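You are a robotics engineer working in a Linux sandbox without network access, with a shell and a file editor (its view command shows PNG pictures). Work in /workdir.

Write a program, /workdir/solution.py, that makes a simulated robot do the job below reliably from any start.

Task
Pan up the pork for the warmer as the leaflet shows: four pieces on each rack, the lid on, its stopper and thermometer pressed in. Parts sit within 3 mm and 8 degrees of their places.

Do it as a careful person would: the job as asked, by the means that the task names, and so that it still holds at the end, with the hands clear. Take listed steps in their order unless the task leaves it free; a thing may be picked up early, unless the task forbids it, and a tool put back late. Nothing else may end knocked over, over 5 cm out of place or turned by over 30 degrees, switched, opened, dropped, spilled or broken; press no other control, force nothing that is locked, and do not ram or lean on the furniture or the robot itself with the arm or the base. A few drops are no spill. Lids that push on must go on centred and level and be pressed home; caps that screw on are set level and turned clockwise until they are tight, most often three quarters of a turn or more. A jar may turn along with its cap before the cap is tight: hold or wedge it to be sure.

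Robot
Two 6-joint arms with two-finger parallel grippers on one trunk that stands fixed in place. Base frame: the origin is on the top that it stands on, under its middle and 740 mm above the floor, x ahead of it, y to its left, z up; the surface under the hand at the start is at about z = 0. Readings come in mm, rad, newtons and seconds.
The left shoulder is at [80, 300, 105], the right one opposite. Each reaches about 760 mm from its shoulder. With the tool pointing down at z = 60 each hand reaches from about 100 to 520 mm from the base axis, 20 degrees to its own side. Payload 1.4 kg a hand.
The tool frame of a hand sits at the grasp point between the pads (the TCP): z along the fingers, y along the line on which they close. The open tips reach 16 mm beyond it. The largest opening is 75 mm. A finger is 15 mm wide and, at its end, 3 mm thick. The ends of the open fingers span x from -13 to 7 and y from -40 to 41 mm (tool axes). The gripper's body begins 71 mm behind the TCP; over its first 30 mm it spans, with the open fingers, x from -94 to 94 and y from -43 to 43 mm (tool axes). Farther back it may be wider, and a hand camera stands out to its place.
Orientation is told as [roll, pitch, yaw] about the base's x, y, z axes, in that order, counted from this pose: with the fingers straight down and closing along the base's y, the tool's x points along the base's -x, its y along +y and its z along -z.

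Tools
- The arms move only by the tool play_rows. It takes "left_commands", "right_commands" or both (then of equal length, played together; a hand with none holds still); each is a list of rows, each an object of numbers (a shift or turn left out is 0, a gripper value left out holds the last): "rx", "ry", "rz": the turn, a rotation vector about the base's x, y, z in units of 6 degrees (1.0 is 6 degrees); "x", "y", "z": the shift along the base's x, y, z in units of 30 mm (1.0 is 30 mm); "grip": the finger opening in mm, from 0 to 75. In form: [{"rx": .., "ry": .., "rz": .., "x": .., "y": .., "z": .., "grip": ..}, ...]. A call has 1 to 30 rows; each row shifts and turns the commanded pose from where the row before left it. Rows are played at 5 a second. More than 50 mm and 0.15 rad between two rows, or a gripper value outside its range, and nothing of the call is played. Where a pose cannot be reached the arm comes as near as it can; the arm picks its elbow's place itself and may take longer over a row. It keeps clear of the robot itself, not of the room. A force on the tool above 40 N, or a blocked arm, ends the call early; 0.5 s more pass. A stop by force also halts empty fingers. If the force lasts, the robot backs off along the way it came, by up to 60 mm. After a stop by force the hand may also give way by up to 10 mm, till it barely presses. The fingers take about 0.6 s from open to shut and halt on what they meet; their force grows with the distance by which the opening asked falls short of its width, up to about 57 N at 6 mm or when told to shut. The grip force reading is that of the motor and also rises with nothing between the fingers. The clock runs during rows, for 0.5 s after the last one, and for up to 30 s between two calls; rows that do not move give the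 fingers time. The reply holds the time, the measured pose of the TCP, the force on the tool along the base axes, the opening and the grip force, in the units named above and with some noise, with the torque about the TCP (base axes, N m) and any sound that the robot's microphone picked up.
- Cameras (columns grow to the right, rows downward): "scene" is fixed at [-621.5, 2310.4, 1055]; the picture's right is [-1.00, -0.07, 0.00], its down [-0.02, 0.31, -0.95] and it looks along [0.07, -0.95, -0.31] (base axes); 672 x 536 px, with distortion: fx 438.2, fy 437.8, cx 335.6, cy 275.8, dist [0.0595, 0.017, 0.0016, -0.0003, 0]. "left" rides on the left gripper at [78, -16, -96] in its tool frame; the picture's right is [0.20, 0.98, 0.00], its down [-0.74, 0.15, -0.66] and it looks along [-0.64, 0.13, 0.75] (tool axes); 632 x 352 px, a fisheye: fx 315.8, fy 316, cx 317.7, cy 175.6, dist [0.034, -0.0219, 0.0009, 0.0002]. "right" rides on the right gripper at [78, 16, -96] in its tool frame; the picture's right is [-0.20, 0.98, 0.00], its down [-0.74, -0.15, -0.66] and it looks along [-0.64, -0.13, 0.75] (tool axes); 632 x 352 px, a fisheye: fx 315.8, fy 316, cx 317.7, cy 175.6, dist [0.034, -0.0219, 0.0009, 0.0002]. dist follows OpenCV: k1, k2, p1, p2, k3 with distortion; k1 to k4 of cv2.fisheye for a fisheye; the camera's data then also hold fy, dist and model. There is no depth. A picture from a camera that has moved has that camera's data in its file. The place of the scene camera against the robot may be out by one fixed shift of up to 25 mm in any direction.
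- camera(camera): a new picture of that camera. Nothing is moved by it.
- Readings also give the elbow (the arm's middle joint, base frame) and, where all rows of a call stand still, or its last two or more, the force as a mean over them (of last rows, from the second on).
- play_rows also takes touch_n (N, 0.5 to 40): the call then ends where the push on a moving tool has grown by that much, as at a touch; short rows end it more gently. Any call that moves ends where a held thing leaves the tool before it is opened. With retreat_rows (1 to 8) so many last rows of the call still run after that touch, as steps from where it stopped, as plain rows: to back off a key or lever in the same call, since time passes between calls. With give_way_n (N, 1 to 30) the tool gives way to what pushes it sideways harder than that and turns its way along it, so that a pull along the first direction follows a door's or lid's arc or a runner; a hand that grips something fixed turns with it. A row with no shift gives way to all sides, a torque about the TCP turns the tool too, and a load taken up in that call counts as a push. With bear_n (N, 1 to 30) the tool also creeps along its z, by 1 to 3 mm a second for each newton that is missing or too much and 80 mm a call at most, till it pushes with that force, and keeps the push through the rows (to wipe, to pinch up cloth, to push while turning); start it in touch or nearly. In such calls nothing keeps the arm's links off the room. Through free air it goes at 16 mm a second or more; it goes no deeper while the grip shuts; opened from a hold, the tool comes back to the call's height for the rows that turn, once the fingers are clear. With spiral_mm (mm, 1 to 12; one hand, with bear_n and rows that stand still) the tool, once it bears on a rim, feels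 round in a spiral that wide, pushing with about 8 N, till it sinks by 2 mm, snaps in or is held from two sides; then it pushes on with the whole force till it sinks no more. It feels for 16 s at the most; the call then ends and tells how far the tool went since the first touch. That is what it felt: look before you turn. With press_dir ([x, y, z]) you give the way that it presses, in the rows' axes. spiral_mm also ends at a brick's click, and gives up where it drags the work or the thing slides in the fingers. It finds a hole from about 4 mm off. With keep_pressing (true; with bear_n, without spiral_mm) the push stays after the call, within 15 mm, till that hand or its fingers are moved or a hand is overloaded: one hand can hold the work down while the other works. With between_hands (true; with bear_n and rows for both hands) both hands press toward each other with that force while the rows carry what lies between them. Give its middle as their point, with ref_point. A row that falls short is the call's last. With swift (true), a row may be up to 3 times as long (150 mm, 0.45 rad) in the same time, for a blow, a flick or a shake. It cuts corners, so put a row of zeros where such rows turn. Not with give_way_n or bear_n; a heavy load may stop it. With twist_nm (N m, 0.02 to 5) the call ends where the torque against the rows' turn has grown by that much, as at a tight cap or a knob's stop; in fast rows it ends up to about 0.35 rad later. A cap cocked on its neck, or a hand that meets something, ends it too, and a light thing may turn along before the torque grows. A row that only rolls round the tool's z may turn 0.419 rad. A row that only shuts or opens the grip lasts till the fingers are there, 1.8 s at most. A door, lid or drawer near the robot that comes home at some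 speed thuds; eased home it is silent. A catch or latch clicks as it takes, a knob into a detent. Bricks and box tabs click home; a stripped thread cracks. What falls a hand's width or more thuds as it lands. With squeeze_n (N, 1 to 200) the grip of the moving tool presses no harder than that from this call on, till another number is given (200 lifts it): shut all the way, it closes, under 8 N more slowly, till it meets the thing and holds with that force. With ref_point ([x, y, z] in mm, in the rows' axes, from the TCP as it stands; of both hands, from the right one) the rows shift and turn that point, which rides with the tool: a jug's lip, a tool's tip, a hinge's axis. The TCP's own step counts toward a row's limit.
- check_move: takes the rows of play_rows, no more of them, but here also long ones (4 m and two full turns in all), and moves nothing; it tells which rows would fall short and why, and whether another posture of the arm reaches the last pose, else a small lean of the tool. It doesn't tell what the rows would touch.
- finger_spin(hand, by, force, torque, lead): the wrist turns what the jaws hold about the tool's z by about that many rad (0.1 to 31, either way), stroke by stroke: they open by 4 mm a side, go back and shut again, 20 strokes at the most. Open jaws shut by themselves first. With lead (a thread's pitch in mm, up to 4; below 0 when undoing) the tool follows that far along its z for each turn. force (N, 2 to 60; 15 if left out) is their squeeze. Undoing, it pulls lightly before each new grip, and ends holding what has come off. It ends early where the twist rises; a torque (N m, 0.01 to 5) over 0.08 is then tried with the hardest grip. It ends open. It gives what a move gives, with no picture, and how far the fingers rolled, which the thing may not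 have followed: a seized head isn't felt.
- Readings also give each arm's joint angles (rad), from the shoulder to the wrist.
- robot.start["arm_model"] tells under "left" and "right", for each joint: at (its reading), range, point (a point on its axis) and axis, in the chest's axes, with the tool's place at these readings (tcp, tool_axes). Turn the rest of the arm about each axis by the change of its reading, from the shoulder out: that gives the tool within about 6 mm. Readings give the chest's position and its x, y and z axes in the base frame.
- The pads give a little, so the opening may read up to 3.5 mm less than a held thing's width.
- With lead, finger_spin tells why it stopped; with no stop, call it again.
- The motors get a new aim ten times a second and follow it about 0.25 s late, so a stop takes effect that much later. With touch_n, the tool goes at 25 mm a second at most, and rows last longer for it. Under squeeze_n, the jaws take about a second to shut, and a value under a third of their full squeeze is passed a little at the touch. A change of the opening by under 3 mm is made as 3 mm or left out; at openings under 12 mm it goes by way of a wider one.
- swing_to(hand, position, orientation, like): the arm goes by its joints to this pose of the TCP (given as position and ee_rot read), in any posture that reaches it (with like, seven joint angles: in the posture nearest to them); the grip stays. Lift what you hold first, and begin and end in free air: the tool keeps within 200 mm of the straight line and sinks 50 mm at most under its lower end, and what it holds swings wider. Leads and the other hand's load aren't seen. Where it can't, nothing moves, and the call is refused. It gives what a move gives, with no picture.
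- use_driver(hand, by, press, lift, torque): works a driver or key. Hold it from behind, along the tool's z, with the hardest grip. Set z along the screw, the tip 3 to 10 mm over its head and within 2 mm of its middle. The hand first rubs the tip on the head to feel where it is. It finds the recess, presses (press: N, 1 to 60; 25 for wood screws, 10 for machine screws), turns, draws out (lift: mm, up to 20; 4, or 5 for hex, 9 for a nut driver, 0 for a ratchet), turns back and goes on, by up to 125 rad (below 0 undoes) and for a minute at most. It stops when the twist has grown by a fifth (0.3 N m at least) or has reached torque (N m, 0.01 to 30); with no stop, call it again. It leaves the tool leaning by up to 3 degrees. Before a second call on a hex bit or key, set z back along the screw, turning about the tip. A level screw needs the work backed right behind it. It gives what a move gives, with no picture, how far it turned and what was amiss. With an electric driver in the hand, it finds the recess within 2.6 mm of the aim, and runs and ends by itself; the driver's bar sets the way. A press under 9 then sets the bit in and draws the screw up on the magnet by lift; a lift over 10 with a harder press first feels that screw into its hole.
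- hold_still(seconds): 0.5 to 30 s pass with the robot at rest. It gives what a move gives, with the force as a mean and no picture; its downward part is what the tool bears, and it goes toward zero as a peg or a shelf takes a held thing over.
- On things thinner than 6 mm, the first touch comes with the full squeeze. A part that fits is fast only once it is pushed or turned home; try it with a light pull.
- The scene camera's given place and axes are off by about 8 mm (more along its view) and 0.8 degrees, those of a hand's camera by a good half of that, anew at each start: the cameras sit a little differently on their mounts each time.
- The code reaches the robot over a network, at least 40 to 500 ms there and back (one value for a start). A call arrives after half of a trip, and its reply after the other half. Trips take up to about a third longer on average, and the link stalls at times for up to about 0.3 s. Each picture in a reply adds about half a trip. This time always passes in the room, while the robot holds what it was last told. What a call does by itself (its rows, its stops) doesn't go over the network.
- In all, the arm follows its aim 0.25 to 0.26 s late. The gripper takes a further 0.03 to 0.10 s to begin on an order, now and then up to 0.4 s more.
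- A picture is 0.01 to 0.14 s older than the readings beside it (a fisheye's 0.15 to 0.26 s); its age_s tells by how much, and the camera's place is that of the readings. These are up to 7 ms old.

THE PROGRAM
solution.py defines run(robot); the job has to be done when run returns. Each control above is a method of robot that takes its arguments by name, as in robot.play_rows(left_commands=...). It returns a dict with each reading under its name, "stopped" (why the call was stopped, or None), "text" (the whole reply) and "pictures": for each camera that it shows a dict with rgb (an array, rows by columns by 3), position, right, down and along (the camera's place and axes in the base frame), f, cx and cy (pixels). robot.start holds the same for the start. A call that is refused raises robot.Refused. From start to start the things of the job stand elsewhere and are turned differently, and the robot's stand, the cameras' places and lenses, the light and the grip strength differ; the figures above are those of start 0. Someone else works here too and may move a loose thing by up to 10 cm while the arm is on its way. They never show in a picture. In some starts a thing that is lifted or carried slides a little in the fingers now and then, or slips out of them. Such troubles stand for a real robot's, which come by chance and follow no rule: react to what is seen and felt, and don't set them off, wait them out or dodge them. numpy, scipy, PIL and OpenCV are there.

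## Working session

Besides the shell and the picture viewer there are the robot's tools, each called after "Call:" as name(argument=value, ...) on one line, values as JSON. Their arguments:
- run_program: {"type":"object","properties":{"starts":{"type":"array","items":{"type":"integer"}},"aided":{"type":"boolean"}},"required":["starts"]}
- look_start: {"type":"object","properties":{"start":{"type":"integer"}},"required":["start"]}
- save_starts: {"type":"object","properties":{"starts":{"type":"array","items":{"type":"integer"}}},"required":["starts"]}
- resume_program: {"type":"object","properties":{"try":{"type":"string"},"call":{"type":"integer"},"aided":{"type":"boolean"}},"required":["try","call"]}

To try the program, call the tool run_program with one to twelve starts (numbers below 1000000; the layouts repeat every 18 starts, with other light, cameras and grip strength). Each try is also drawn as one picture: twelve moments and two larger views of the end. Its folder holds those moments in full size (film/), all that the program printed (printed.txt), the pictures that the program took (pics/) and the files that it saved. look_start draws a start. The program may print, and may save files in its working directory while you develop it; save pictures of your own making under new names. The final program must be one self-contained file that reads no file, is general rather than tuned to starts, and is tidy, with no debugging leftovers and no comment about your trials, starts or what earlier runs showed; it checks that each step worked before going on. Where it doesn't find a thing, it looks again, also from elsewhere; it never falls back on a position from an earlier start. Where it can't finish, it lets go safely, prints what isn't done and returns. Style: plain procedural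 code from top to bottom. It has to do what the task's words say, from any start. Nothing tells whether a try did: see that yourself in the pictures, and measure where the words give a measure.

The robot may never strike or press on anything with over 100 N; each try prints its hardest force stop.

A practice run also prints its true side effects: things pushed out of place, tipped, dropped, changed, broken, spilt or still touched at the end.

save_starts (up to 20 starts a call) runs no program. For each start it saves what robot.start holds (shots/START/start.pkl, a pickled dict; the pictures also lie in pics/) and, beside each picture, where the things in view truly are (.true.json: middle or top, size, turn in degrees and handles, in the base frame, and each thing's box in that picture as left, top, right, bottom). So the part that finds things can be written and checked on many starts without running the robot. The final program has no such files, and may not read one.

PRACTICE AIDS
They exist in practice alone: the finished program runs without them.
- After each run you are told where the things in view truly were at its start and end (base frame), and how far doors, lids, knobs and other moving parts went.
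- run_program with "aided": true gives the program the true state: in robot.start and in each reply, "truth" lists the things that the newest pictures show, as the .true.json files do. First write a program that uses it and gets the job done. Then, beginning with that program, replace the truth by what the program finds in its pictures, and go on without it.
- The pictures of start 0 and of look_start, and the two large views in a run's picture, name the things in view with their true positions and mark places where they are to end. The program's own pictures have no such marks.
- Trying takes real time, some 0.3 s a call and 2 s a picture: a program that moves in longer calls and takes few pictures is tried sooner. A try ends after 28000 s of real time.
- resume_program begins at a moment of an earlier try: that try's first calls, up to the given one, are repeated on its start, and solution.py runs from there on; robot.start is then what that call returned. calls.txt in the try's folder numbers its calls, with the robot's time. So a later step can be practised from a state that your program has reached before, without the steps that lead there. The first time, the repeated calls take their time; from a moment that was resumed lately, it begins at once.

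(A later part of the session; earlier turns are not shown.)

```bash
cd /workdir; cat src/j_plan.py src/l_job.py
```

```text
# ------------------------------------------------------------------ grasps and plans

BACKED_OFF = shift(15, 0, -65)
FIRST_LIFT, MOST_SAG = 45.0, 41.0
NO_PLAN = Record(cost=np.inf)
PARKED_ARM = np.array([slab(125, 125, 125, 0, 350)])


def grasp_family(points, tip_depth, jaws, pitches, tilts=(0, 1, 1), yaws=(0,), leeway=0, frame=shift()):
    """Grasps round each (x, z, cost) point in a frame of a thing, which the finger tips pass by tip_depth.

    jaws are the openings before and in the grip.  The hand pitches about the line on which it closes and
    tilts across it; both are given in degrees as the largest angle, the step, and the angle that counts as
    one unit of cost.  Gaps may be leeway mm tighter than usual.
    """
    poses, costs = [], []
    pitch_range, tilt_range = (np.arange(-most, most + 1, step) for most, step, _ in (pitches, tilts))
    for (x, z, cost), yaw, pitch, tilt in product(points, yaws, pitch_range, tilt_range):
        beyond = np.clip((tip_depth - 6 * abs(np.sin(pitch * DEG))) / np.cos(pitch * DEG), 3.5, 14)
        attitude = turn(2, yaw * DEG) @ turn(0, tilt * DEG) @ turn(1, pitch * DEG) @ FINGERS_DOWN
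        poses.append(frame @ shift(x, 0, z) @ attitude @ shift(z=beyond - 16))
        costs.append(cost + (pitch / pitches[2]) ** 2 + abs(tilt) / tilts[2])
    return Record(poses=np.array(poses), costs=np.array(costs), opening=jaws[0], width=jaws[1], leeway=leeway)


def tab_grasps(deck):
    return (grasp_family([(0, deck + 22, 0)], 12, (36, 4), (48, 4, 40), yaws=[90]),
            grasp_family([(0, deck + 24, 10)], 10, (24, 4), (56, 2, 40), (6, 6, 3), yaws=[90], leeway=3))


def set_handling(kind, *families, alike=2, squeeze=200, sway=12 * DEG, engages=8, press=0, accuracy=1.4,
                 relay_cost=2.5, laid=None):
    """How a kind is held, the usual grasps first; it is alike in so many headings and may sway so far on the way.

    It meets its place from the height engages, is pressed in with press newtons and has to sit within accuracy.
    Putting it down on the way costs relay_cost; it is then let go at one of the tilts laid.
    """
    vars(kind).update(families=families, turns=turn(2, np.arange(alike) * 2 * np.pi / alike), squeeze=squeeze,
                      sway=sway, engages=engages, press=press, accuracy=accuracy, relay_cost=relay_cost,
                      laid=[tipped(kind.bodies, degrees) for degrees in laid] if laid else [shift()])


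set_handling(PORK, grasp_family([(0, 20, 0)], 10.5, (56, 42), (50, 10, 40), (10, 10, 8)),
             grasp_family([(0, 20, 4), (0, 26, 4.5), (0, 30, 6), (-15, 26, 6), (15, 26, 6)], 10.5, (50, 42),
                          (50, 10, 40), (30, 10, 12)),
             grasp_family([(0, 22, 12), (0, 26, 12)], 7, (49, 42), (40, 20, 40), (45, 15, 30), leeway=3),
             squeeze=25, sway=np.pi)
TIPPING = grasp_family([(0, PORK_AXIS, 0)], 7, (55, 42), (30, 10, 25), (43, 86, 60), leeway=1.5)
TIPPING_ANGLE = 65 * DEG
set_handling(LOW_RACK, *tab_grasps(LOW_DECK))
set_handling(TALL_RACK, *tab_grasps(TALL_DECK))
set_handling(LID, grasp_family([(0, HANDLE_Z, 0)], 14, (44, 12), (49, 7, 50), (49, 7, 60), yaws=[0, 180]),
             grasp_family([(0, HANDLE_Z, 10)], 12, (32, 12), (52, 8, 50), (52, 8, 60), yaws=[0, 180], leeway=2),
             alike=1, engages=14, accuracy=3.2)
set_handling(STOPPER, grasp_family([(0, 21, 0)], 7, (31, 16), (56, 4, 30)),
             grasp_family([(0, 22, 4)], 6, (26, 16), (60, 4, 30), leeway=3),
             grasp_family([(0, 22, 8)], 6, (31, 16), (120, 8, 60), leeway=2),
             alike=36, sway=np.pi, engages=12, press=22, relay_cost=4, laid=(0, 62))
set_handling(THERMOMETER, grasp_family([(0, 32, 0), (0, 35, 1)], 5, (58, 42), (56, 4, 40)),
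             grasp_family([(0, 32, 4)], 8, (58, 42), (56, 4, 40), (16, 8, 8)),
             grasp_family([(0, 14, 6)], 5, (36, 12), (0, 1, 1), (30, 15, 5), yaws=[0, 180],
                          frame=shift(z=33) @ turn(0, np.pi / 2)),
             grasp_family([(0, 33, 10)], 6, (51, 42), (60, 4, 40), (8, 8, 8), leeway=3),
             alike=36, sway=np.pi, engages=25, press=18, relay_cost=8, laid=(56,))


def pose_of(place):
    return place.parent.pose @ place.offset if place.parent else place.offset


def stroke_costs(arm, strokes, around, opening, wanted, leeway):
    """What tight joints and tight gaps make strokes of four tool poses cost; infinite where they can't be made."""
    costs = np.full(wanted.shape, np.inf)
    joints = joints_for(arm, strokes[wanted])
    room, gap = joint_room(joints).min(1), np.zeros(len(joints))
    reached = room > 0.05 - leeway / 100
    gap[reached] = clearance(arm, joints[reached].reshape(-1, 6), around, opening).reshape(-1, 4).min(1)
    tightness = 4 * np.maximum(0.25 - room, 0) + 0.15 * np.maximum(7 - gap, 0) + np.maximum(-gap, 0)
    costs[wanted] = np.where(reached & (gap > 0.5 - leeway), tightness, np.inf)
    return costs


def stroke(pose, step):
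    return np.array([nudge(pose, share * step) for share in np.linspace(0, 1, 4)])


def force_costs(arm, tools, push, opening):
    """What a push, or a pull if negative, costs: the more the wrist yields the more, and much if it can't be commanded."""
    joints = joints_for(arm, tools)
    aims = braced(arm, joints, push + weight(arm))
    here, there = (links(arm.hand, angles)[..., 6, :3, 3] for angles in (joints, aims))
    possible = can_be_commanded(arm, aims, opening) & (there[..., 2] - here[..., 2] < MOST_SAG)
    return 3 * length(aims - joints) + 5 * ~possible


def ways_up(arm, kind, pose, around, rise):
    """The strokes by which a thing may leave a pose, each with its cost and the cheapest first.

    With a rise it must go straight up by so much, and may tip a little where the wrist can't keep it level.
    Without, it may go aslant, toward the arm or out from under something.
    """
    inward, across = unit(np.array([(mount(arm.hand) - pose)[:3, 3], pose[:3, 1]]) * [1, 1, 0])
    if rise:
        return [(tip / 4, stroke(pose, np.r_[rise * (1 + tip / 60) * UP, tip * DEG * np.cross(UP, inward)])) for tip in (0, 7, 12)]
    ways, points = [], hull(kind)
    for slant in (np.zeros(3), 0.4 * inward, 0.9 * inward, 0.5 * across, -0.5 * across):
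        poses = stroke(pose, np.r_[FIRST_LIFT * (UP + slant), 0, 0, 0])
        gap = distance_to(around, carry(poses[1:], points), 4).min()
        if gap > 3 or not slant.any():
            ways.append((length(slant) + np.clip(1 - gap, 0, 2), poses))
    return sorted(ways, key=lambda way: way[0])


def access(world, arm, thing, pose, family, rise=None, useful=True):
    """Per useful grasp, the best way to have a hand at a thing with this pose and to get both away from there."""
    kind, around = thing.kind, obstacles(world, thing) + [(mount(other_arm(world, arm).hand), PARKED_ARM)]
    turns, grasps, leeway = kind.turns, family.poses, family.leeway
    tools = pose @ turns[:, None] @ grasps
    balls = hand_balls(arm, family.opening)
    fits = useful & (distance_to([(shift(), kind.slabs)], carry(grasps, balls[:, 1:4]), 20) > balls[:, 4] - 3 * leeway).all(1)
    backing = tools[:, :, None] @ stroke(shift(), difference(BACKED_OFF, shift()))
    costs = stroke_costs(arm, backing, around, family.opening, np.tile(fits, (len(turns), 1)), leeway)
    reached, push = np.isfinite(costs), kind.press if rise and kind.press else -9.81 * kind.mass
    costs[reached] += 2 * like_failures(arm, tools[reached]) + force_costs(arm, tools[reached], push, family.width)
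    lifts, lift_costs = np.zeros(costs.shape + (4, 4)), np.full(costs.shape, np.inf)
    for cost, poses in ways_up(arm, kind, pose, around, rise):
        wanted, lift = np.isfinite(costs) & np.isinf(lift_costs), poses @ inverse(pose)
        lifts[wanted] = lift[-1]
        lift_costs[wanted] = cost + stroke_costs(arm, lift @ tools[:, :, None], around, family.width, wanted, leeway)[wanted]
    best = (costs + lift_costs).argmin(0), np.arange(len(grasps))
    return Record(family=family, costs=(costs + lift_costs)[best], turns=turns[best[0]], lifts=lifts[best],
                  joints=np.nan_to_num(solve_joints(arm.hand, tools[best])))


def transfer(arm, thing, place, taking, giving):
    family = taking.family
    costs = family.costs + taking.costs + giving.costs + np.sum((giving.joints - taking.joints)[:, 3:] ** 2, 1) / 12
    best = costs.argmin()
    return Record(arm=arm, thing=thing, place=place, cost=costs[best], lift=taking.lifts[best], family=family,
                  grasp=taking.turns[best] @ family.poses[best], roll=0.0)


def possible_grasps(ways):
    return np.isfinite([way.costs for way in ways]).any(0)


def is_possible(way):
    return np.isfinite(way.costs).any()


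def loose(world, kind):
    return [thing for thing in world.things if thing.kind is kind and not thing.place and thing.pose is not None]


def cheapest(plans):
    return min(plans, key=lambda plan: plan.cost, default=NO_PLAN)


def free_spots(world, thing):
    """Places on the grate or the table where a thing would lie free, those between the arms first; some need room to roll."""
    kind, around, points = thing.kind, obstacles(world, thing), hull(thing.kind)
    grates = [inverse(grate.pose) for grate in loose(world, GRATE) if kind is PORK]
    draws = world.random.uniform((90, -300, 0), (560, 620, 2 * np.pi), (3000, 3))
    draws = draws[np.argsort(np.hypot(draws[:, 0] - 280, draws[:, 1]) * world.random.uniform(1, 3, len(draws)))]
    for room, (x, y, yaw) in product((45, 30, 15) if suspected_roll(thing) or len(kind.rests) > 1 else (15,), draws):
        pose = shift(x, y) @ turn(2, yaw) @ world.random.choice(kind.laid)
        footprint = carry(pose, points)
        on_grate = any(np.all(np.abs(carry(grate, footprint)[:, :2]) + room < (161, 143)) for grate in grates)
        on_table = np.all((footprint[:, :2] > world.table[0]) & (footprint[:, :2] < world.table[1]))
        others = [solid for solid in around if solid is not TABLE and not (on_grate and solid[1] is GRATE.slabs)]
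        pose[2, 3] += GRATE_TOP * on_grate
        if on_table and distance_to(others, carry(pose, points), room).min() > room:
            yield Record(kind=kind, parent=None, offset=pose, rise=None)


def relays(world, thing, places, family, roll=0.0):
    """Plans that bring a thing to a free spot from which an arm can take it on to one of the places, and undo a roll."""
    arms, plans = list(world.arms.values()), []
    taking = {arm: access(world, arm, thing, thing.pose @ rolled(roll), family) for arm in arms}
    if not any(map(is_possible, taking.values())):
        return []
    for later in thing.kind.families:
        giving = {arm: [access(world, arm, thing, pose_of(place), later, place.rise) for place in places] for arm in arms}
        if any(possible_grasps(ways).any() for ways in giving.values()):
            break
    for spot in islice(free_spots(world, thing), 60):
        there = {arm: access(world, arm, thing, spot.offset, later, useful=possible_grasps(giving[arm])) for arm in arms}
        onward = cheapest(transfer(arm, thing, place, there[arm], way) for arm in arms for place, way in zip(places, giving[arm]))
        if np.isfinite(onward.cost):
            spot.offset[2, 3] += 8 if roll else 0
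            there = {arm: access(world, arm, thing, spot.offset, family, useful=possible_grasps([taking[arm]])) for arm in arms}
            plan = cheapest(transfer(arm, thing, spot, taking[arm], there[arm]) for arm in arms)
            plan.cost = thing.kind.relay_cost + plan.cost / 3 + onward.cost + 0.5 * (spot.offset[2, 3] < GRATE_TOP)
            plan.grasp, plan.roll = rolled(roll) @ plan.grasp, roll
            plans += [plan] * int(np.isfinite(plan.cost))
        if len(plans) == 10:
            break
    return plans


def choose_transfer(world, things, places):
    """The best way to get one of these things to one of these places, or to a spot on the way there."""
    kind, plans = things[0].kind, []
    for family in kind.families:
        if cheapest(plans).cost < family.costs.min() + 2.5:
            break
        effort = dict.fromkeys(things, np.inf)
        for arm in world.arms.values():
            taking = {thing: access(world, arm, thing, thing.pose, family) for thing in things}
            effort = {thing: min(effort[thing], (family.costs + taking[thing].costs).min()) for thing in things}
            for place in places:
                giving = access(world, arm, things[0], pose_of(place), family, place.rise, possible_grasps(taking.values()))
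                plans += [transfer(arm, thing, place, taking[thing], giving) for thing in things]
        if cheapest(plans).cost > family.costs.min() + kind.relay_cost + 1:
            plans += relays(world, min(things, key=effort.get), places, family)
    return cheapest(plans)


def clearing(world, thing):
    """Plans that take the loose part which lies closest to a thing out of the way."""
    points = carry(thing.pose, hull(thing.kind))
    gaps = {(other, place): distance_to(solids([other]), points, 80).min() for step in world.steps for place in step[:1]
            for other in loose(world, place.kind) if other is not thing and place.parent.pose is not None}
    return [plan for other, place in sorted(gaps, key=gaps.get)[:1] if gaps[other, place] < 80
            for plan in relays(world, other, [place], other.kind.families[0])]


def ways_forward(world, things, places):
    """Plans toward getting one of these things to one of these places: for upright ones first, then for rolled ones."""
    upright = [thing for thing in things if not suspected_roll(thing)]
    for choice in filter(None, ([thing for thing in upright if thing.checked], [thing for thing in upright if not thing.checked])):
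        yield choose_transfer(world, choice, places)
    doubtful = [thing for thing in things if suspected_roll(thing)]
    for thing in doubtful:
        yield cheapest(relays(world, thing, places, TIPPING, suspected_roll(thing) * TIPPING_ANGLE))
    for family, thing in product(PORK.families, doubtful):
        yield cheapest(relays(world, thing, places, family))


def choose_lid_heading(world, seat):
    """The lid fits either way round: take the way in which it and then its fittings are easiest to put on."""
    places, costs = [seat] + [step[0] for step in world.steps if step[0].parent.kind is LID], []
    for offset in (seat.offset, seat.offset @ turn(2, np.pi)):
        memory, seat.offset, total = remember(world), offset, 0.0
        for place in places:
            for thing in loose(world, place.kind):
                total += min(choose_transfer(world, [thing], [place]).cost, 100)
                thing.pose = pose_of(place)
        recall(world, memory)
        costs.append(total)
    if costs[0] < costs[1]:
        seat.offset = seat.offset @ turn(2, np.pi)


# ------------------------------------------------------------------ the job

LID_SEAT = 55.0
SLOTS = (-104.7, -40.0, 40.0, 104.7)
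MOST_SECONDS, MOST_ACTIONS = 2700, 200


def steps_of_the_leaflet(world):
    """The places to fill, step by step."""
    pan, low_rack, tall_rack, lid = (next(thing for thing in world.things if thing.kind is kind)
                                     for kind in (PAN, LOW_RACK, TALL_RACK, LID))

    def place(kind, parent, offset, rise):
        return Record(kind=kind, parent=parent, offset=offset, rise=rise)

    def slots(rack, deck, rise):
        return [place(PORK, rack, shift(x, 0, deck + 1.2) @ turn(2, np.pi / 2), rise) for x in SLOTS]

    return [[place(LOW_RACK, pan, shift(z=PAN_FLOOR), 78)], slots(low_rack, LOW_DECK, 65),
            [place(TALL_RACK, pan, shift(z=PAN_FLOOR), 78)], slots(tall_rack, TALL_DECK, 52),
            [place(LID, pan, shift(z=LID_SEAT), 50)],
            [place(STOPPER, lid, shift(-GROMMET_X, 0, GROMMET_Z - 7.9), 30)],
            [place(THERMOMETER, lid, shift(GROMMET_X, 0, GROMMET_Z - 21.5), 40)]]


def is_off(thing):
    """Whether a placed thing should be taken again; what has snapped in is not."""
    if thing.kind.press:
        return thing.checked and not thing.snapped and (thing.corrections < 2 or misfit(thing)[1] > 2)
    allowed = np.array([thing.kind.accuracy, 3.0, 5 * DEG]) * (1.2 ** thing.corrections if thing.corrections < 4 else 3)
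    return thing.checked and np.any(misfit(thing) > allowed)


def advance(world, things, places):
    """Take one step toward getting one of these things to one of these places; false if there is none."""
    plan = next((plan for plan in ways_forward(world, things, places) if np.isfinite(plan.cost)), NO_PLAN)
    unchecked = [thing for thing in things if not thing.checked]
    if plan is NO_PLAN and unchecked:
        inspect(world, unchecked[0])
        return True
    if plan is NO_PLAN:
        plan = cheapest(plan for thing in things for plan in clearing(world, thing))
    if plan is NO_PLAN:
        return False
    if plan.thing.checked:
        attempt(world, plan)
    else:
        inspect(world, plan.thing)
    return True


def work_on(world, places):
    """Do the next thing toward having a thing at each place, inspected and not off; false if nothing can be done."""
    kind, parent = places[0].kind, places[0].parent
    placed = [thing for thing in world.things if thing.place in places]
    empty = [place for place in places if place not in [thing.place for thing in placed]]
    off, things = [thing for thing in placed if is_off(thing)], loose(world, kind)
    if parent.pose is None or (empty and not things):
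        find_missing(world, tour(world, 0.1))
    elif off:
        return advance(world, off[:1], [off[0].place])
    elif empty:
        if kind is LID and things[0].checked:
            choose_lid_heading(world, empty[0])
        return advance(world, things, empty)
    else:
        inspect(world, next(thing for thing in placed if not thing.checked))
    return True


def open_steps(world):
    """The steps that are not done; what is covered, and a rack that carries pork, is left as it is."""
    done = [thing.place for thing in world.things if thing.place and (
        thing.covered or (thing.kind is not LID and riders(world, thing)) or (thing.checked and not is_off(thing)))]
    return [places for places in world.steps if any(place not in done for place in places)]


def assemble(world):
    """Work on the first step that is not done, till all are or nothing more can be done."""
    for _ in range(MOST_ACTIONS):
        try:
            if not open_steps(world) or world.clock > MOST_SECONDS or not work_on(world, open_steps(world)[0]):
                return
        except Setback as setback:
            print("setback:", setback)


def run(robot):
    world = new_world(robot)
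    survey(world)
    world.steps = steps_of_the_leaflet(world)
    assemble(world)
    for places in open_steps(world):
        print(f"not done: {places[0].kind.name} on the {places[0].parent.kind.name}")
    for arm in world.arms.values():
        with suppress(Setback):
            make_room(world, arm)
```

```bash
cd /workdir; cat src/k_handle.py
```

```text
# ------------------------------------------------------------------ taking and setting down

SET_DOWN = np.array([2.5, 2.5, 2.0, 1.5 * DEG, 1.5 * DEG, 3 * DEG])
HOPS = [(0, 0)] + [(radius * np.cos(angle), radius * np.sin(angle)) for radius, count in ((1.8, 5), (3.3, 8))
                   for angle in np.arange(count) * 6 * np.pi / count]


def goal_of(thing, place):
    """Of the poses that are right at a place, the one that heads most nearly as the thing does."""
    goals = pose_of(place) @ thing.kind.turns
    return goals[np.argmax(goals[:, :3, 0] @ thing.pose[:3, 0])]


def misfit(thing):
    """How far a thing is from its place: sideways, in height and in angle."""
    step = difference(thing.pose, goal_of(thing, thing.place))
    return np.array([length(step[:2]), abs(step[2]), length(step[3:5] if thing.kind.period == 0 else step[3:])])


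def has_grip(arm):
    return -5 < arm.opening - arm.family.width < 6


def grasp(world, plan):
    """Close the fingers on a thing and take up its weight; false if it did not lie as the plan had it."""
    arm, thing, planned = plan.arm, plan.thing, plan.thing.pose
    kind, suspicion, arm.family = thing.kind, suspected_roll(thing), plan.family
    make_room(world, arm)
    travel(world, arm, joints_for(arm, planned @ plan.grasp @ BACKED_OFF), plan.family.opening)
    loosen(world, thing, WANDER * 2)
    look(world, arm, thing)
    if not thing.seen:
        raise Setback(f"the {kind.name} is not seen before the hand")
    change = difference(thing.pose @ plan.grasp, planned @ plan.grasp)
    if not thing.checked or length(change[:3]) > 9 or length(change[3:]) > 10 * DEG:
        return False
    slide(world, arm, thing.pose @ plan.grasp @ shift(0, 0, -30))
    slide(world, arm, thing.pose @ plan.grasp, 8, touch_n=20)
    if is_exact(kind):
        look(world, arm)
    if not thing.checked or not settle(world, arm, thing.pose @ plan.grasp, 1.2):
        raise Setback(f"the fingers did not get round the {kind.name}")
    grip(world, arm, 0, kind.squeeze)
    if not has_grip(arm):
        raise Setback(f"the fingers closed to {arm.opening:.0f} mm on the {kind.name}")
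    if kind is PORK:
        note_pinch(arm, thing)
    if suspected_roll(thing) != suspicion:
        grip(world, arm, plan.family.opening)
        back_off(world, arm)
        loosen(world, thing, SET_DOWN)
        thing.checked = False
        return False
    miss = difference(inverse(tool_pose(arm)) @ thing.pose @ plan.grasp, np.eye(4))
    thing.grip = thing.first_grip = nudge(np.eye(4), miss * [1, 0, 1, 0, 1, 0]) @ inverse(plan.grasp) @ rolled(plan.roll)
    move(world, thing, tool_pose(arm) @ thing.grip)
    if kind is PORK and not note_mottle(world, arm, thing):
        raise Setback("the pork is not seen between the fingers")
    arm.held, thing.place, thing.handled = thing, None, True
    take_weight(world, arm)
    return True


def bring(world, arm, place):
    """Carry the held thing to above a place, and on if the place is seen to have moved."""
    thing = arm.held
    for _ in range(3):
        expected = pose_of(place)
        as_held = Record(poses=inverse(thing.grip)[None], opening=arm.family.opening, width=arm.family.width, leeway=4)
        way = access(world, arm, thing, expected, as_held, place.rise)
        if not is_possible(way):
            raise Setback(f"the {thing.kind.name} can't be set down as it is held")
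        travel(world, arm, joints_for(arm, way.lifts[0] @ expected @ way.turns[0] @ inverse(thing.grip)))
        look(world, arm, place.parent if place.parent and place.parent.kind in (PAN, LID) else None)
        if length(pose_of(place)[:3, 3] - expected[:3, 3]) < 10:
            return settle(world, arm, way.lifts[0] @ goal_of(thing, place) @ inverse(thing.grip), 2.5)
    raise Setback(f"the place of the {thing.kind.name} keeps moving")


def tool_over(thing, place, x, y, height):
    """The pose of the tool that holds a thing so far from its place."""
    return shift(x, y, height) @ goal_of(thing, place) @ inverse(thing.grip)


def find_hole(world, arm, place):
    """Set the tip of the held thermometer down lightly at one point after another till it sinks into its hole."""
    thing = arm.held
    for x, y in HOPS:
        settle(world, arm, tool_over(thing, place, x, y, thing.kind.engages))
        step = slide(world, arm, tool_over(thing, place, x, y, 11), 5)
        height = thing.pose[2, 3] - pose_of(place)[2, 3]
        if height < 17:
            return slide(world, arm, shift(z=5 - height) @ tool_pose(arm), 5)
        play(world, arm, [-step / 3] * 3)
    raise Setback("the thermometer missed its hole")


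def lower(world, arm, place):
    """Lower the held thing onto a place, or press it in; at a free spot it may land wherever it touches."""
    thing, kind = arm.held, arm.held.kind
    slide(world, arm, tool_over(thing, place, 0, 0, kind.engages), 10, touch_n=20)
    look(world, arm)
    if not settle(world, arm, tool_over(thing, place, 0, 0, kind.engages)):
        if place.parent:
            raise Setback(f"the {kind.name} meets something above its place")
    elif kind.press and place.parent:
        place.parent.checked = False
        if kind is THERMOMETER:
            find_hole(world, arm, place)
        else:
            slide(world, arm, tool_over(thing, place, 0, 0, 1), 5)
        thing.snapped = press(world, arm, 1.5 * kind.press)
    else:
        slide(world, arm, tool_over(thing, place, 0, 0, 1), 5)
        settle(world, arm, tool_over(thing, place, 0, 0, 1))


def back_off(world, arm):
    """Draw the hand back from its work, as far as the arm can."""
    tool = tool_pose(arm)
    with suppress(Setback):
        slide(world, arm, tool @ shift(0, 0, -25), 10)
        slide(world, arm, tool @ BACKED_OFF)


def release(world, arm, place):
    """Let go of the held thing at a place, draw back and look at it."""
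    thing, arm.held = arm.held, None
    forget(world, thing, lying_like(goal_of(thing, place), thing.pose), SET_DOWN)
    if place.parent and thing.kind in (TALL_RACK, LID):
        for other in world.things:
            other.covered = other.place is not None and other not in riders(world, thing)
    thing.place, thing.lay = place if place.parent else None, thing.pose[:3, 3]
    grip(world, arm, arm.family.opening)
    back_off(world, arm)
    look(world, arm, thing)


def still_holds(world, arm):
    note(world, world.robot.hold_still(seconds=0.5))
    return arm.held and has_grip(arm)


def set_down(world, plan, close_by):
    """Put the held thing at its place or, if that fails, at some free spot."""
    arm, thing = plan.arm, plan.thing
    for place in chain([plan.place] * 2, islice(free_spots(world, thing), 30)):
        before = tool_pose(arm)
        try:
            if not close_by:
                bring(world, arm, place)
            lower(world, arm, place)
        except Setback as setback:
            print("setback:", setback)
            close_by = False
            if not still_holds(world, arm):
                raise
            if length((tool_pose(arm) - before)[:3, 3]) > 3:
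                arm.failures.append(tool_pose(arm))
                with suppress(Setback):
                    slide(world, arm, shift(z=30) @ tool_pose(arm))
        else:
            return release(world, arm, place)
    raise Setback(f"no spot for the {thing.kind.name}")


def carry_out(world, plan):
    """Take a thing to a place; one that is nearly there is only lifted a little."""
    arm, thing = plan.arm, plan.thing
    close_by = thing.place is plan.place and np.all(misfit(thing) < (10, 8, 12 * DEG))
    if grasp(world, plan):
        thing.corrections += close_by
        if not close_by:
            slide(world, arm, plan.lift @ tool_pose(arm), 12)
        set_down(world, plan, close_by)
        odds = roll_odds(thing)
        if plan.roll or not thing.seen:
            inspect(world, thing)
        if plan.roll:
            thing.odds = odds_after_tipping(odds, plan.roll)


def touch_down(world, arm):
    """Lower the hand until what it holds rests on something."""
    with suppress(Setback):
        while settle(world, arm, shift(z=-12) @ tool_pose(arm), 4):
            pass


def landed(world, thing):
    """The level pose in which a thing comes to stand when it falls straight down."""
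    level, heights = lying_like(shift(), thing.pose), np.arange(0, max(thing.pose[2, 3], 0) + 10, 2.0)
    gaps = distance_to(supports(world, thing), carry(level, hull(thing.kind))[:, None] + np.outer(heights, UP), 1).min(0)
    return shift(z=np.max(heights * (gaps < 0.5))) @ level


def recover(world, plan):
    """Let go after a setback, draw the hand back and find the thing again."""
    arm, thing = plan.arm, plan.thing
    arm.failures.append(tool_pose(arm))
    if arm.held:
        if still_holds(world, arm):
            touch_down(world, arm)
        elif thing.kind is PORK:
            tumble(thing, 0.4)
        arm.held = None
        forget(world, thing, landed(world, thing), NEAR)
    if thing.pose is not None:
        with suppress(Setback):
            grip(world, arm, plan.family.opening)
        if distance_to(obstacles(world), tool_pose(arm)[None, :3, 3], 30)[0] < 30:
            back_off(world, arm)
        loosen(world, thing, SET_DOWN)
        inspect(world, thing)


def attempt(world, plan):
    try:
        carry_out(world, plan)
    except Setback as setback:
        print("setback:", setback)
        recover(world, plan)
```

```bash
cd /workdir; cat src/i_look.py
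```

```text
# ------------------------------------------------------------------ looking

SURVEY = [((-1.4, -0.2, 1.4, 1.4, 1.2, 1.9), 75), ((-1.3, 0.5, 0.7, 1.4, 0.8, 1.9), 75),
          ((-0.5, -0.4, 1.8, 1.4, 0.7, 1.9), 75), ((-0.7, 0.0, 1.4, 1.3, 0.6, 1.9), 0),
          ((0.3, 0.4, 0.8, 1.4, 1.1, 1.9), 0), ((0.3, 0.1, 1.3, 1.2, 0.7, 1.9), 0),
          ((0.3, -0.3, 1.75, 1.4, 1.57, 0.0), 75), ((1.2, -0.6, 2.0, 1.4, 2.6, -1.9), 0),
          ((0.2, -0.2, 1.7, 1.4, 2.5, -1.9), 0), ((-0.6, -0.1, 1.5, 1.4, 2.2, -1.5), 75)]
WANDER = np.array([0.25, 0.25, 0.05, 0.02 * DEG, 0.02 * DEG, 0.1 * DEG])
ASKANCE = np.array(list(product((-0.5, 0.5), (-0.5, 0.5), [0.75])))
PLAY_IN_THE_FINGERS = np.array([1.2, 0.4, 1.2, 1 * DEG, 2.5 * DEG, 1.5 * DEG])


def missing(world):
    return [thing for thing in world.things if thing.pose is None]


def note_table(world):
    """The table reaches at least as far to the sides as the things on it."""
    sides = np.concatenate([carry(thing.pose, hull(thing.kind))[:, 1] for thing in world.things if thing.pose is not None])
    world.table = np.array([(0, sides.min()), (WALL_X - 20, sides.max())])


def tour(world, stray=0.0):
    """Pictures of the whole table from both hands."""
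    views = []
    for arm in (world.arms["right"], world.arms["left"]):
        for posture, opening in SURVEY:
            with suppress(Setback):
                make_room(world, arm)
                travel(world, arm, posture + stray * world.random.uniform(-1, 1, 6), opening)
                views.append(take_view(world, arm))
                if opening:
                    find_camera_mount(arm, views[-1])
    return views


def find_missing(world, views):
    """Search pictures for the things that have no pose; the large ones first, for the others may stand on them."""
    for small in (False, True):
        things = [thing for thing in missing(world) if (thing.kind.name in SMALL) == small]
        if things:
            identify(world, views, things, sight_table(world, views, things))


def survey(world):
    """Find all things and the errors of the arms."""
    for kind in WANTED:
        add_thing(world, kind)
    world.unexplored = [(shift(), np.array([slab(350, 900, 0, 0, 100, 480)]))]
    views = tour(world)
    landmarks = [thing for thing in world.things if thing.kind in (PAN, GRATE, LOW_RACK, TALL_RACK)]
    candidates = sight_table(world, views, landmarks)
    calibrate(world, landmarks, candidates)
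    identify(world, views, landmarks, candidates)
    find_missing(world, views)
    if missing(world):
        find_missing(world, tour(world, 0.1))
    world.unexplored = []
    note_table(world)


def follow(world, view, thing):
    """Search a picture for a thing that is no longer where it was; what it carries goes along."""
    memory, before = remember(world), thing.pose
    height = foot(thing.kind, before)[2]
    floors = {height} if thing.place else {0.0, height * (height > 10)}
    candidates = [sighting for floor in floors for sighting in sightings(world, view, [thing], before[:3, 3], 140, floor)]
    for sighting in sorted(candidates, key=lambda sighting: -sighting.quality):
        if adopt(world, thing, sighting):
            if thing.kind.period == np.pi:
                thing.pose = headed_like(thing.pose, before)
            for rider in riders(world, thing):
                forget(world, rider, thing.pose @ inverse(before) @ rider.pose, NEAR / 2)
            return True
        recall(world, memory)
    return False


def skin_in_sight(world, view, thing):
    """The points of a piece's skin that a picture shows squarely, and which of them look like meat."""
    samples = carry_edges(thing.pose, thing.kind.skin)
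    samples = samples[np.sum(unit(view.camera[:3, 3] - samples[:, :3]) * samples[:, 9:12], 1) > 0.4]
    points = samples[in_sight(view, samples, blinds(world, thing)[0]), :3]
    if len(points) < 0.25 * len(samples):
        return points[:0], np.zeros(0, bool)
    return points, sample(view.images[MEAT], project(carry(inverse(view.camera), points))) > 0.5


def mottle_at(view, points):
    """The pattern of meat at points in the tool frame, scaled so that equal patterns have the product 1."""
    values = sample(view.images[MOTTLE], project(carry(inverse(view.arm.camera), points)))
    return unit(values - values.mean(-1, keepdims=True))


def note_mottle(world, arm, thing):
    """Note how the piece that has just been taken looks; false if there is no meat between the fingers."""
    view = take_view(world, arm)
    points, is_meat = skin_in_sight(world, view, thing)
    thing.marks = carry(inverse(tool_pose(arm)), points[is_meat])
    thing.mottle = mottle_at(view, thing.marks) if is_meat.any() else None
    return is_meat.sum() >= 0.5 * len(points)


def track_grip(view, thing):
    """See by its mottle how a held piece has slid and turned between the fingers."""
    if thing.mottle is None:
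        return False
    best = np.zeros(3)
    for size, counts in ((1, (9, 9, 21)), (0.3, (7, 7, 11)), (0.08, (5, 5, 7))):
        tries = best + size * np.array(list(product(*(np.linspace(-1, 1, count) for count in counts))))
        moves = turn(1, tries[:, 2] * 40 * DEG)
        moves[:, [0, 2], 3] = 12 * tries[:, :2]
        matches = mottle_at(view, carry(moves, thing.marks)) @ thing.mottle
        index = np.argmax(matches - 0.12 * length(tries) ** 2)
        best = tries[index]
    if matches[index] > 0.45:
        thing.grip = moves[index] @ thing.first_grip
        thing.pose = tool_pose(view.arm) @ thing.grip
    return matches[index] > 0.45


def refit_grip(world, view, thing):
    """See how the held thing sits in the fingers; if it is not as it was taken, it has slid."""
    tool = view.camera @ inverse(view.arm.camera)
    expected = tool @ thing.first_grip
    lever = np.kron(np.eye(2), tool[:3, :3])
    lever[:3, 3:] = np.cross(tool[:3, :3].T, expected[:3, 3] - carry(tool, 8 * UP[None])).T
    noise = fit_noise(thing.kind, expected[:3, 3] - view.camera[:3, 3])
    for slid, looseness in enumerate((1, np.array([6, 1, 6, 2, 4, 2]))):
        spread = lever @ np.diag((looseness * PLAY_IN_THE_FINGERS) ** 2) @ lever.T
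        found = fit(view, thing.kind, expected, spread + noise, blinds(world, thing))
        if found.score > thing.kind.needed * (1 if slid or thing.kind is not THERMOMETER else 0.6) and found.surprise < 16:
            if slid or is_exact(thing.kind):
                thing.pose = nudge(expected, spread @ np.linalg.solve(spread + noise, found.step))
                thing.grip = inverse(tool) @ thing.pose
            if slid:
                thing.first_grip = thing.grip
            return True
    return False


def verify(world, view, thing):
    """Whether a picture shows a thing where it is expected, and whether it shows clearly that it has gone."""
    if thing.kind is PORK:
        _, is_meat = skin_in_sight(world, view, thing)
        return is_meat.sum() > 0.6 * len(is_meat), is_meat.sum() < 0.4 * len(is_meat)
    found = (observe if is_exact(thing.kind) else examine)(world, view, thing)
    return found.good, found.share > 0.6 and found.score < 0.4 * thing.kind.needed


def look(world, arm, wanted=None):
    """Take a picture and bring all that it shows up to date; what has clearly gone, or is wanted, is searched for."""
    view, lost = take_view(world, arm), []
    for thing in sorted(world.things, key=lambda thing: (thing.kind.roughness, thing.kind is PAN)):
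        thing.seen = False
        if thing is arm.held:
            thing.seen = track_grip(view, thing) if thing.kind is PORK else refit_grip(world, view, thing)
        elif thing.pose is not None and not thing.covered and length(thing.pose[:3, 3] - view.camera[:3, 3]) < 480:
            loosen(world, thing, WANDER)
            thing.seen, gone = verify(world, view, thing)
            if (gone and not thing.place) or (thing is wanted and not thing.seen and thing.kind is not PORK):
                lost.append(thing)
    for thing in lost:
        thing.seen = follow(world, view, thing)
        thing.checked = False
    return view


def viewpoint(world, points, distance, directions, stray, used):
    """An empty hand and a posture from which it sees some points, from near one of the directions but a new one."""
    centre, offers = points.mean(0), []
    screens = solids(thing for thing in world.things if thing.kind.opaque)
    for arm in [arm for arm in world.arms.values() if not arm.held]:
        wished = unit(world.random.choice(directions, 8000))
        away = unit(world.random.normal(wished, (stray, stray, 0)))
        cameras = np.tile(np.eye(4), (len(away), 1, 1))
        cameras[:, :3, :3] = Rotation.random(len(away), world.random).as_matrix()
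        cameras[:, :3, 3] = centre + away * distance * world.random.uniform(0.9, 1.25, (len(away), 1))
        joints = joints_for(arm, cameras @ inverse(arm.camera))
        good = np.flatnonzero((joint_room(joints) > 0.08) & (np.sum(cameras[:, :3, 2] * away, 1) < -0.6))
        hidden = 1 - in_picture(Record(camera=cameras[good], free=free_pixels(arm)), points).mean(1)
        sight_lines = centre + away[good, None] * np.linspace(60, distance, 12)[:, None]
        costs = 5000 * hidden + length((joints[good] - arm.joints) * LEVERS) + 500 * length(away - wished)[good] ** 2
        costs += sum(800 * np.exp(-(length(away[good] - side) / 0.4) ** 2) for side in used)
        costs += 2000 * (distance_to(screens, sight_lines, 5).min(1) < 5)
        costs += 500 * like_failures(arm, cameras[good] @ inverse(arm.camera)) + 600 * (joints[good, 2] < BENT_ELBOW)
        free = clearance(arm, joints[good], obstacles(world), arm.opening) > MARGIN_ON_THE_WAY
        offers += [(cost, arm, joints[index], away[index]) for cost, index in zip(costs[free], good[free])]
    if not offers and stray < 0.5:
        return viewpoint(world, points, distance, directions, stray + 0.2, used)
    if not offers:
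        raise Setback("no place to look from")
    _, arm, posture, side = min(offers, key=lambda offer: offer[0])
    used.append(side)
    return arm, posture


def surroundings(thing, margin):
    """A grid of points at half a thing's height that reaches beyond it by a margin."""
    half = (np.abs(thing.kind.slabs[:, :2]) + thing.kind.slabs[:, 3:5] + thing.kind.slabs[:, 6:7]).max(0) + margin
    grid = np.array(list(product(np.linspace(-1, 1, 9) * half[0], np.linspace(-1, 1, 5) * half[1], [0])))
    return carry(thing.pose, grid + middle(thing.kind, shift()))


def look_at(world, thing, points, distance, directions=(UP,), stray=0.02, used=None):
    """Go and look at a thing from where these points are in view."""
    arm, posture = viewpoint(world, points, distance, directions, stray, [] if used is None else used)
    make_room(world, arm)
    travel(world, arm, posture)
    return look(world, arm, thing)


def above(thing):
    """The directions from which a thing is measured: pork from over its ends, where their height does not matter,
    and anything else from over its top, even if it has fallen over."""
    leans = np.outer((-0.2, 0.2), thing.pose[:3, 0]) if thing.kind is PORK else 0.7 * thing.pose[None, :3, 2]
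    return unit(UP + leans * [1, 1, 0])


def centre_pork(world, view, thing):
    """Measure a piece from over both ends; the picture at hand serves for one if it was taken from there."""
    centre = middle(PORK, thing.pose)
    towards = unit(view.camera[:3, 3] - centre)
    loosen(world, thing, (3, 3, 0, 0, 0, 0))
    for direction in sorted(above(thing), key=lambda direction: -direction @ towards):
        if length(direction - towards) > 0.08 or length(view.camera[:3, 3] - centre) > 260:
            view = look_at(world, thing, surroundings(thing, 10), 190, [direction])
        if thing.seen:
            measure_pork(world, view, thing)
    if not thing.place:
        thing.pose = at_rest(world, thing, thing.pose)
    note_rest(world, thing)


def inspect(world, thing):
    """Measure a thing from above; if it isn't there, look from several sides and at last on the whole table."""
    near, before, used = 190 if thing.kind.name in SMALL else 280, thing.pose, []
    for margin, distance, stray in ((10, near, 0.02), (30, 240, 0.4), (80, 320, 0.4), (80, 320, 0.4), (80, 320, 0.4)):
        view = look_at(world, thing, surroundings(thing, margin), distance, above(thing), stray, used)
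        if thing.kind is PORK:
            found = examine(world, view, thing)
            thing.seen = (found.good and found.surprise < 10) or follow(world, view, thing) or thing.seen
        if thing.seen:
            break
    else:
        thing.pose = thing.place = None
        return find_missing(world, tour(world, 0.1))
    if thing.kind is PORK:
        centre_pork(world, view, thing)
    if len(thing.kind.rests) > 1 and not thing.snapped:
        second = look_at(world, thing, surroundings(thing, 10), near, ASKANCE + above(thing) * [1, 1, 0], 0.1)
        choose_rest(world, [view, second], thing)
    if thing.kind.twins and not riders(world, thing):
        aim(world, view)
        thing.pose = thing.pose @ best_twin(view, thing.kind, thing.pose, blinds(world, thing))[0]
    if thing.kind is LID and thing.place:
        points = np.vstack([surroundings(thing, 10), surroundings(thing.place.parent, 20)])
        look_at(world, thing, points, 360, ASKANCE @ thing.pose[:3, :3].T, 0.1)
    thing.checked = len(used) == 1 or length((thing.pose - before)[:3, 3]) < 5
```

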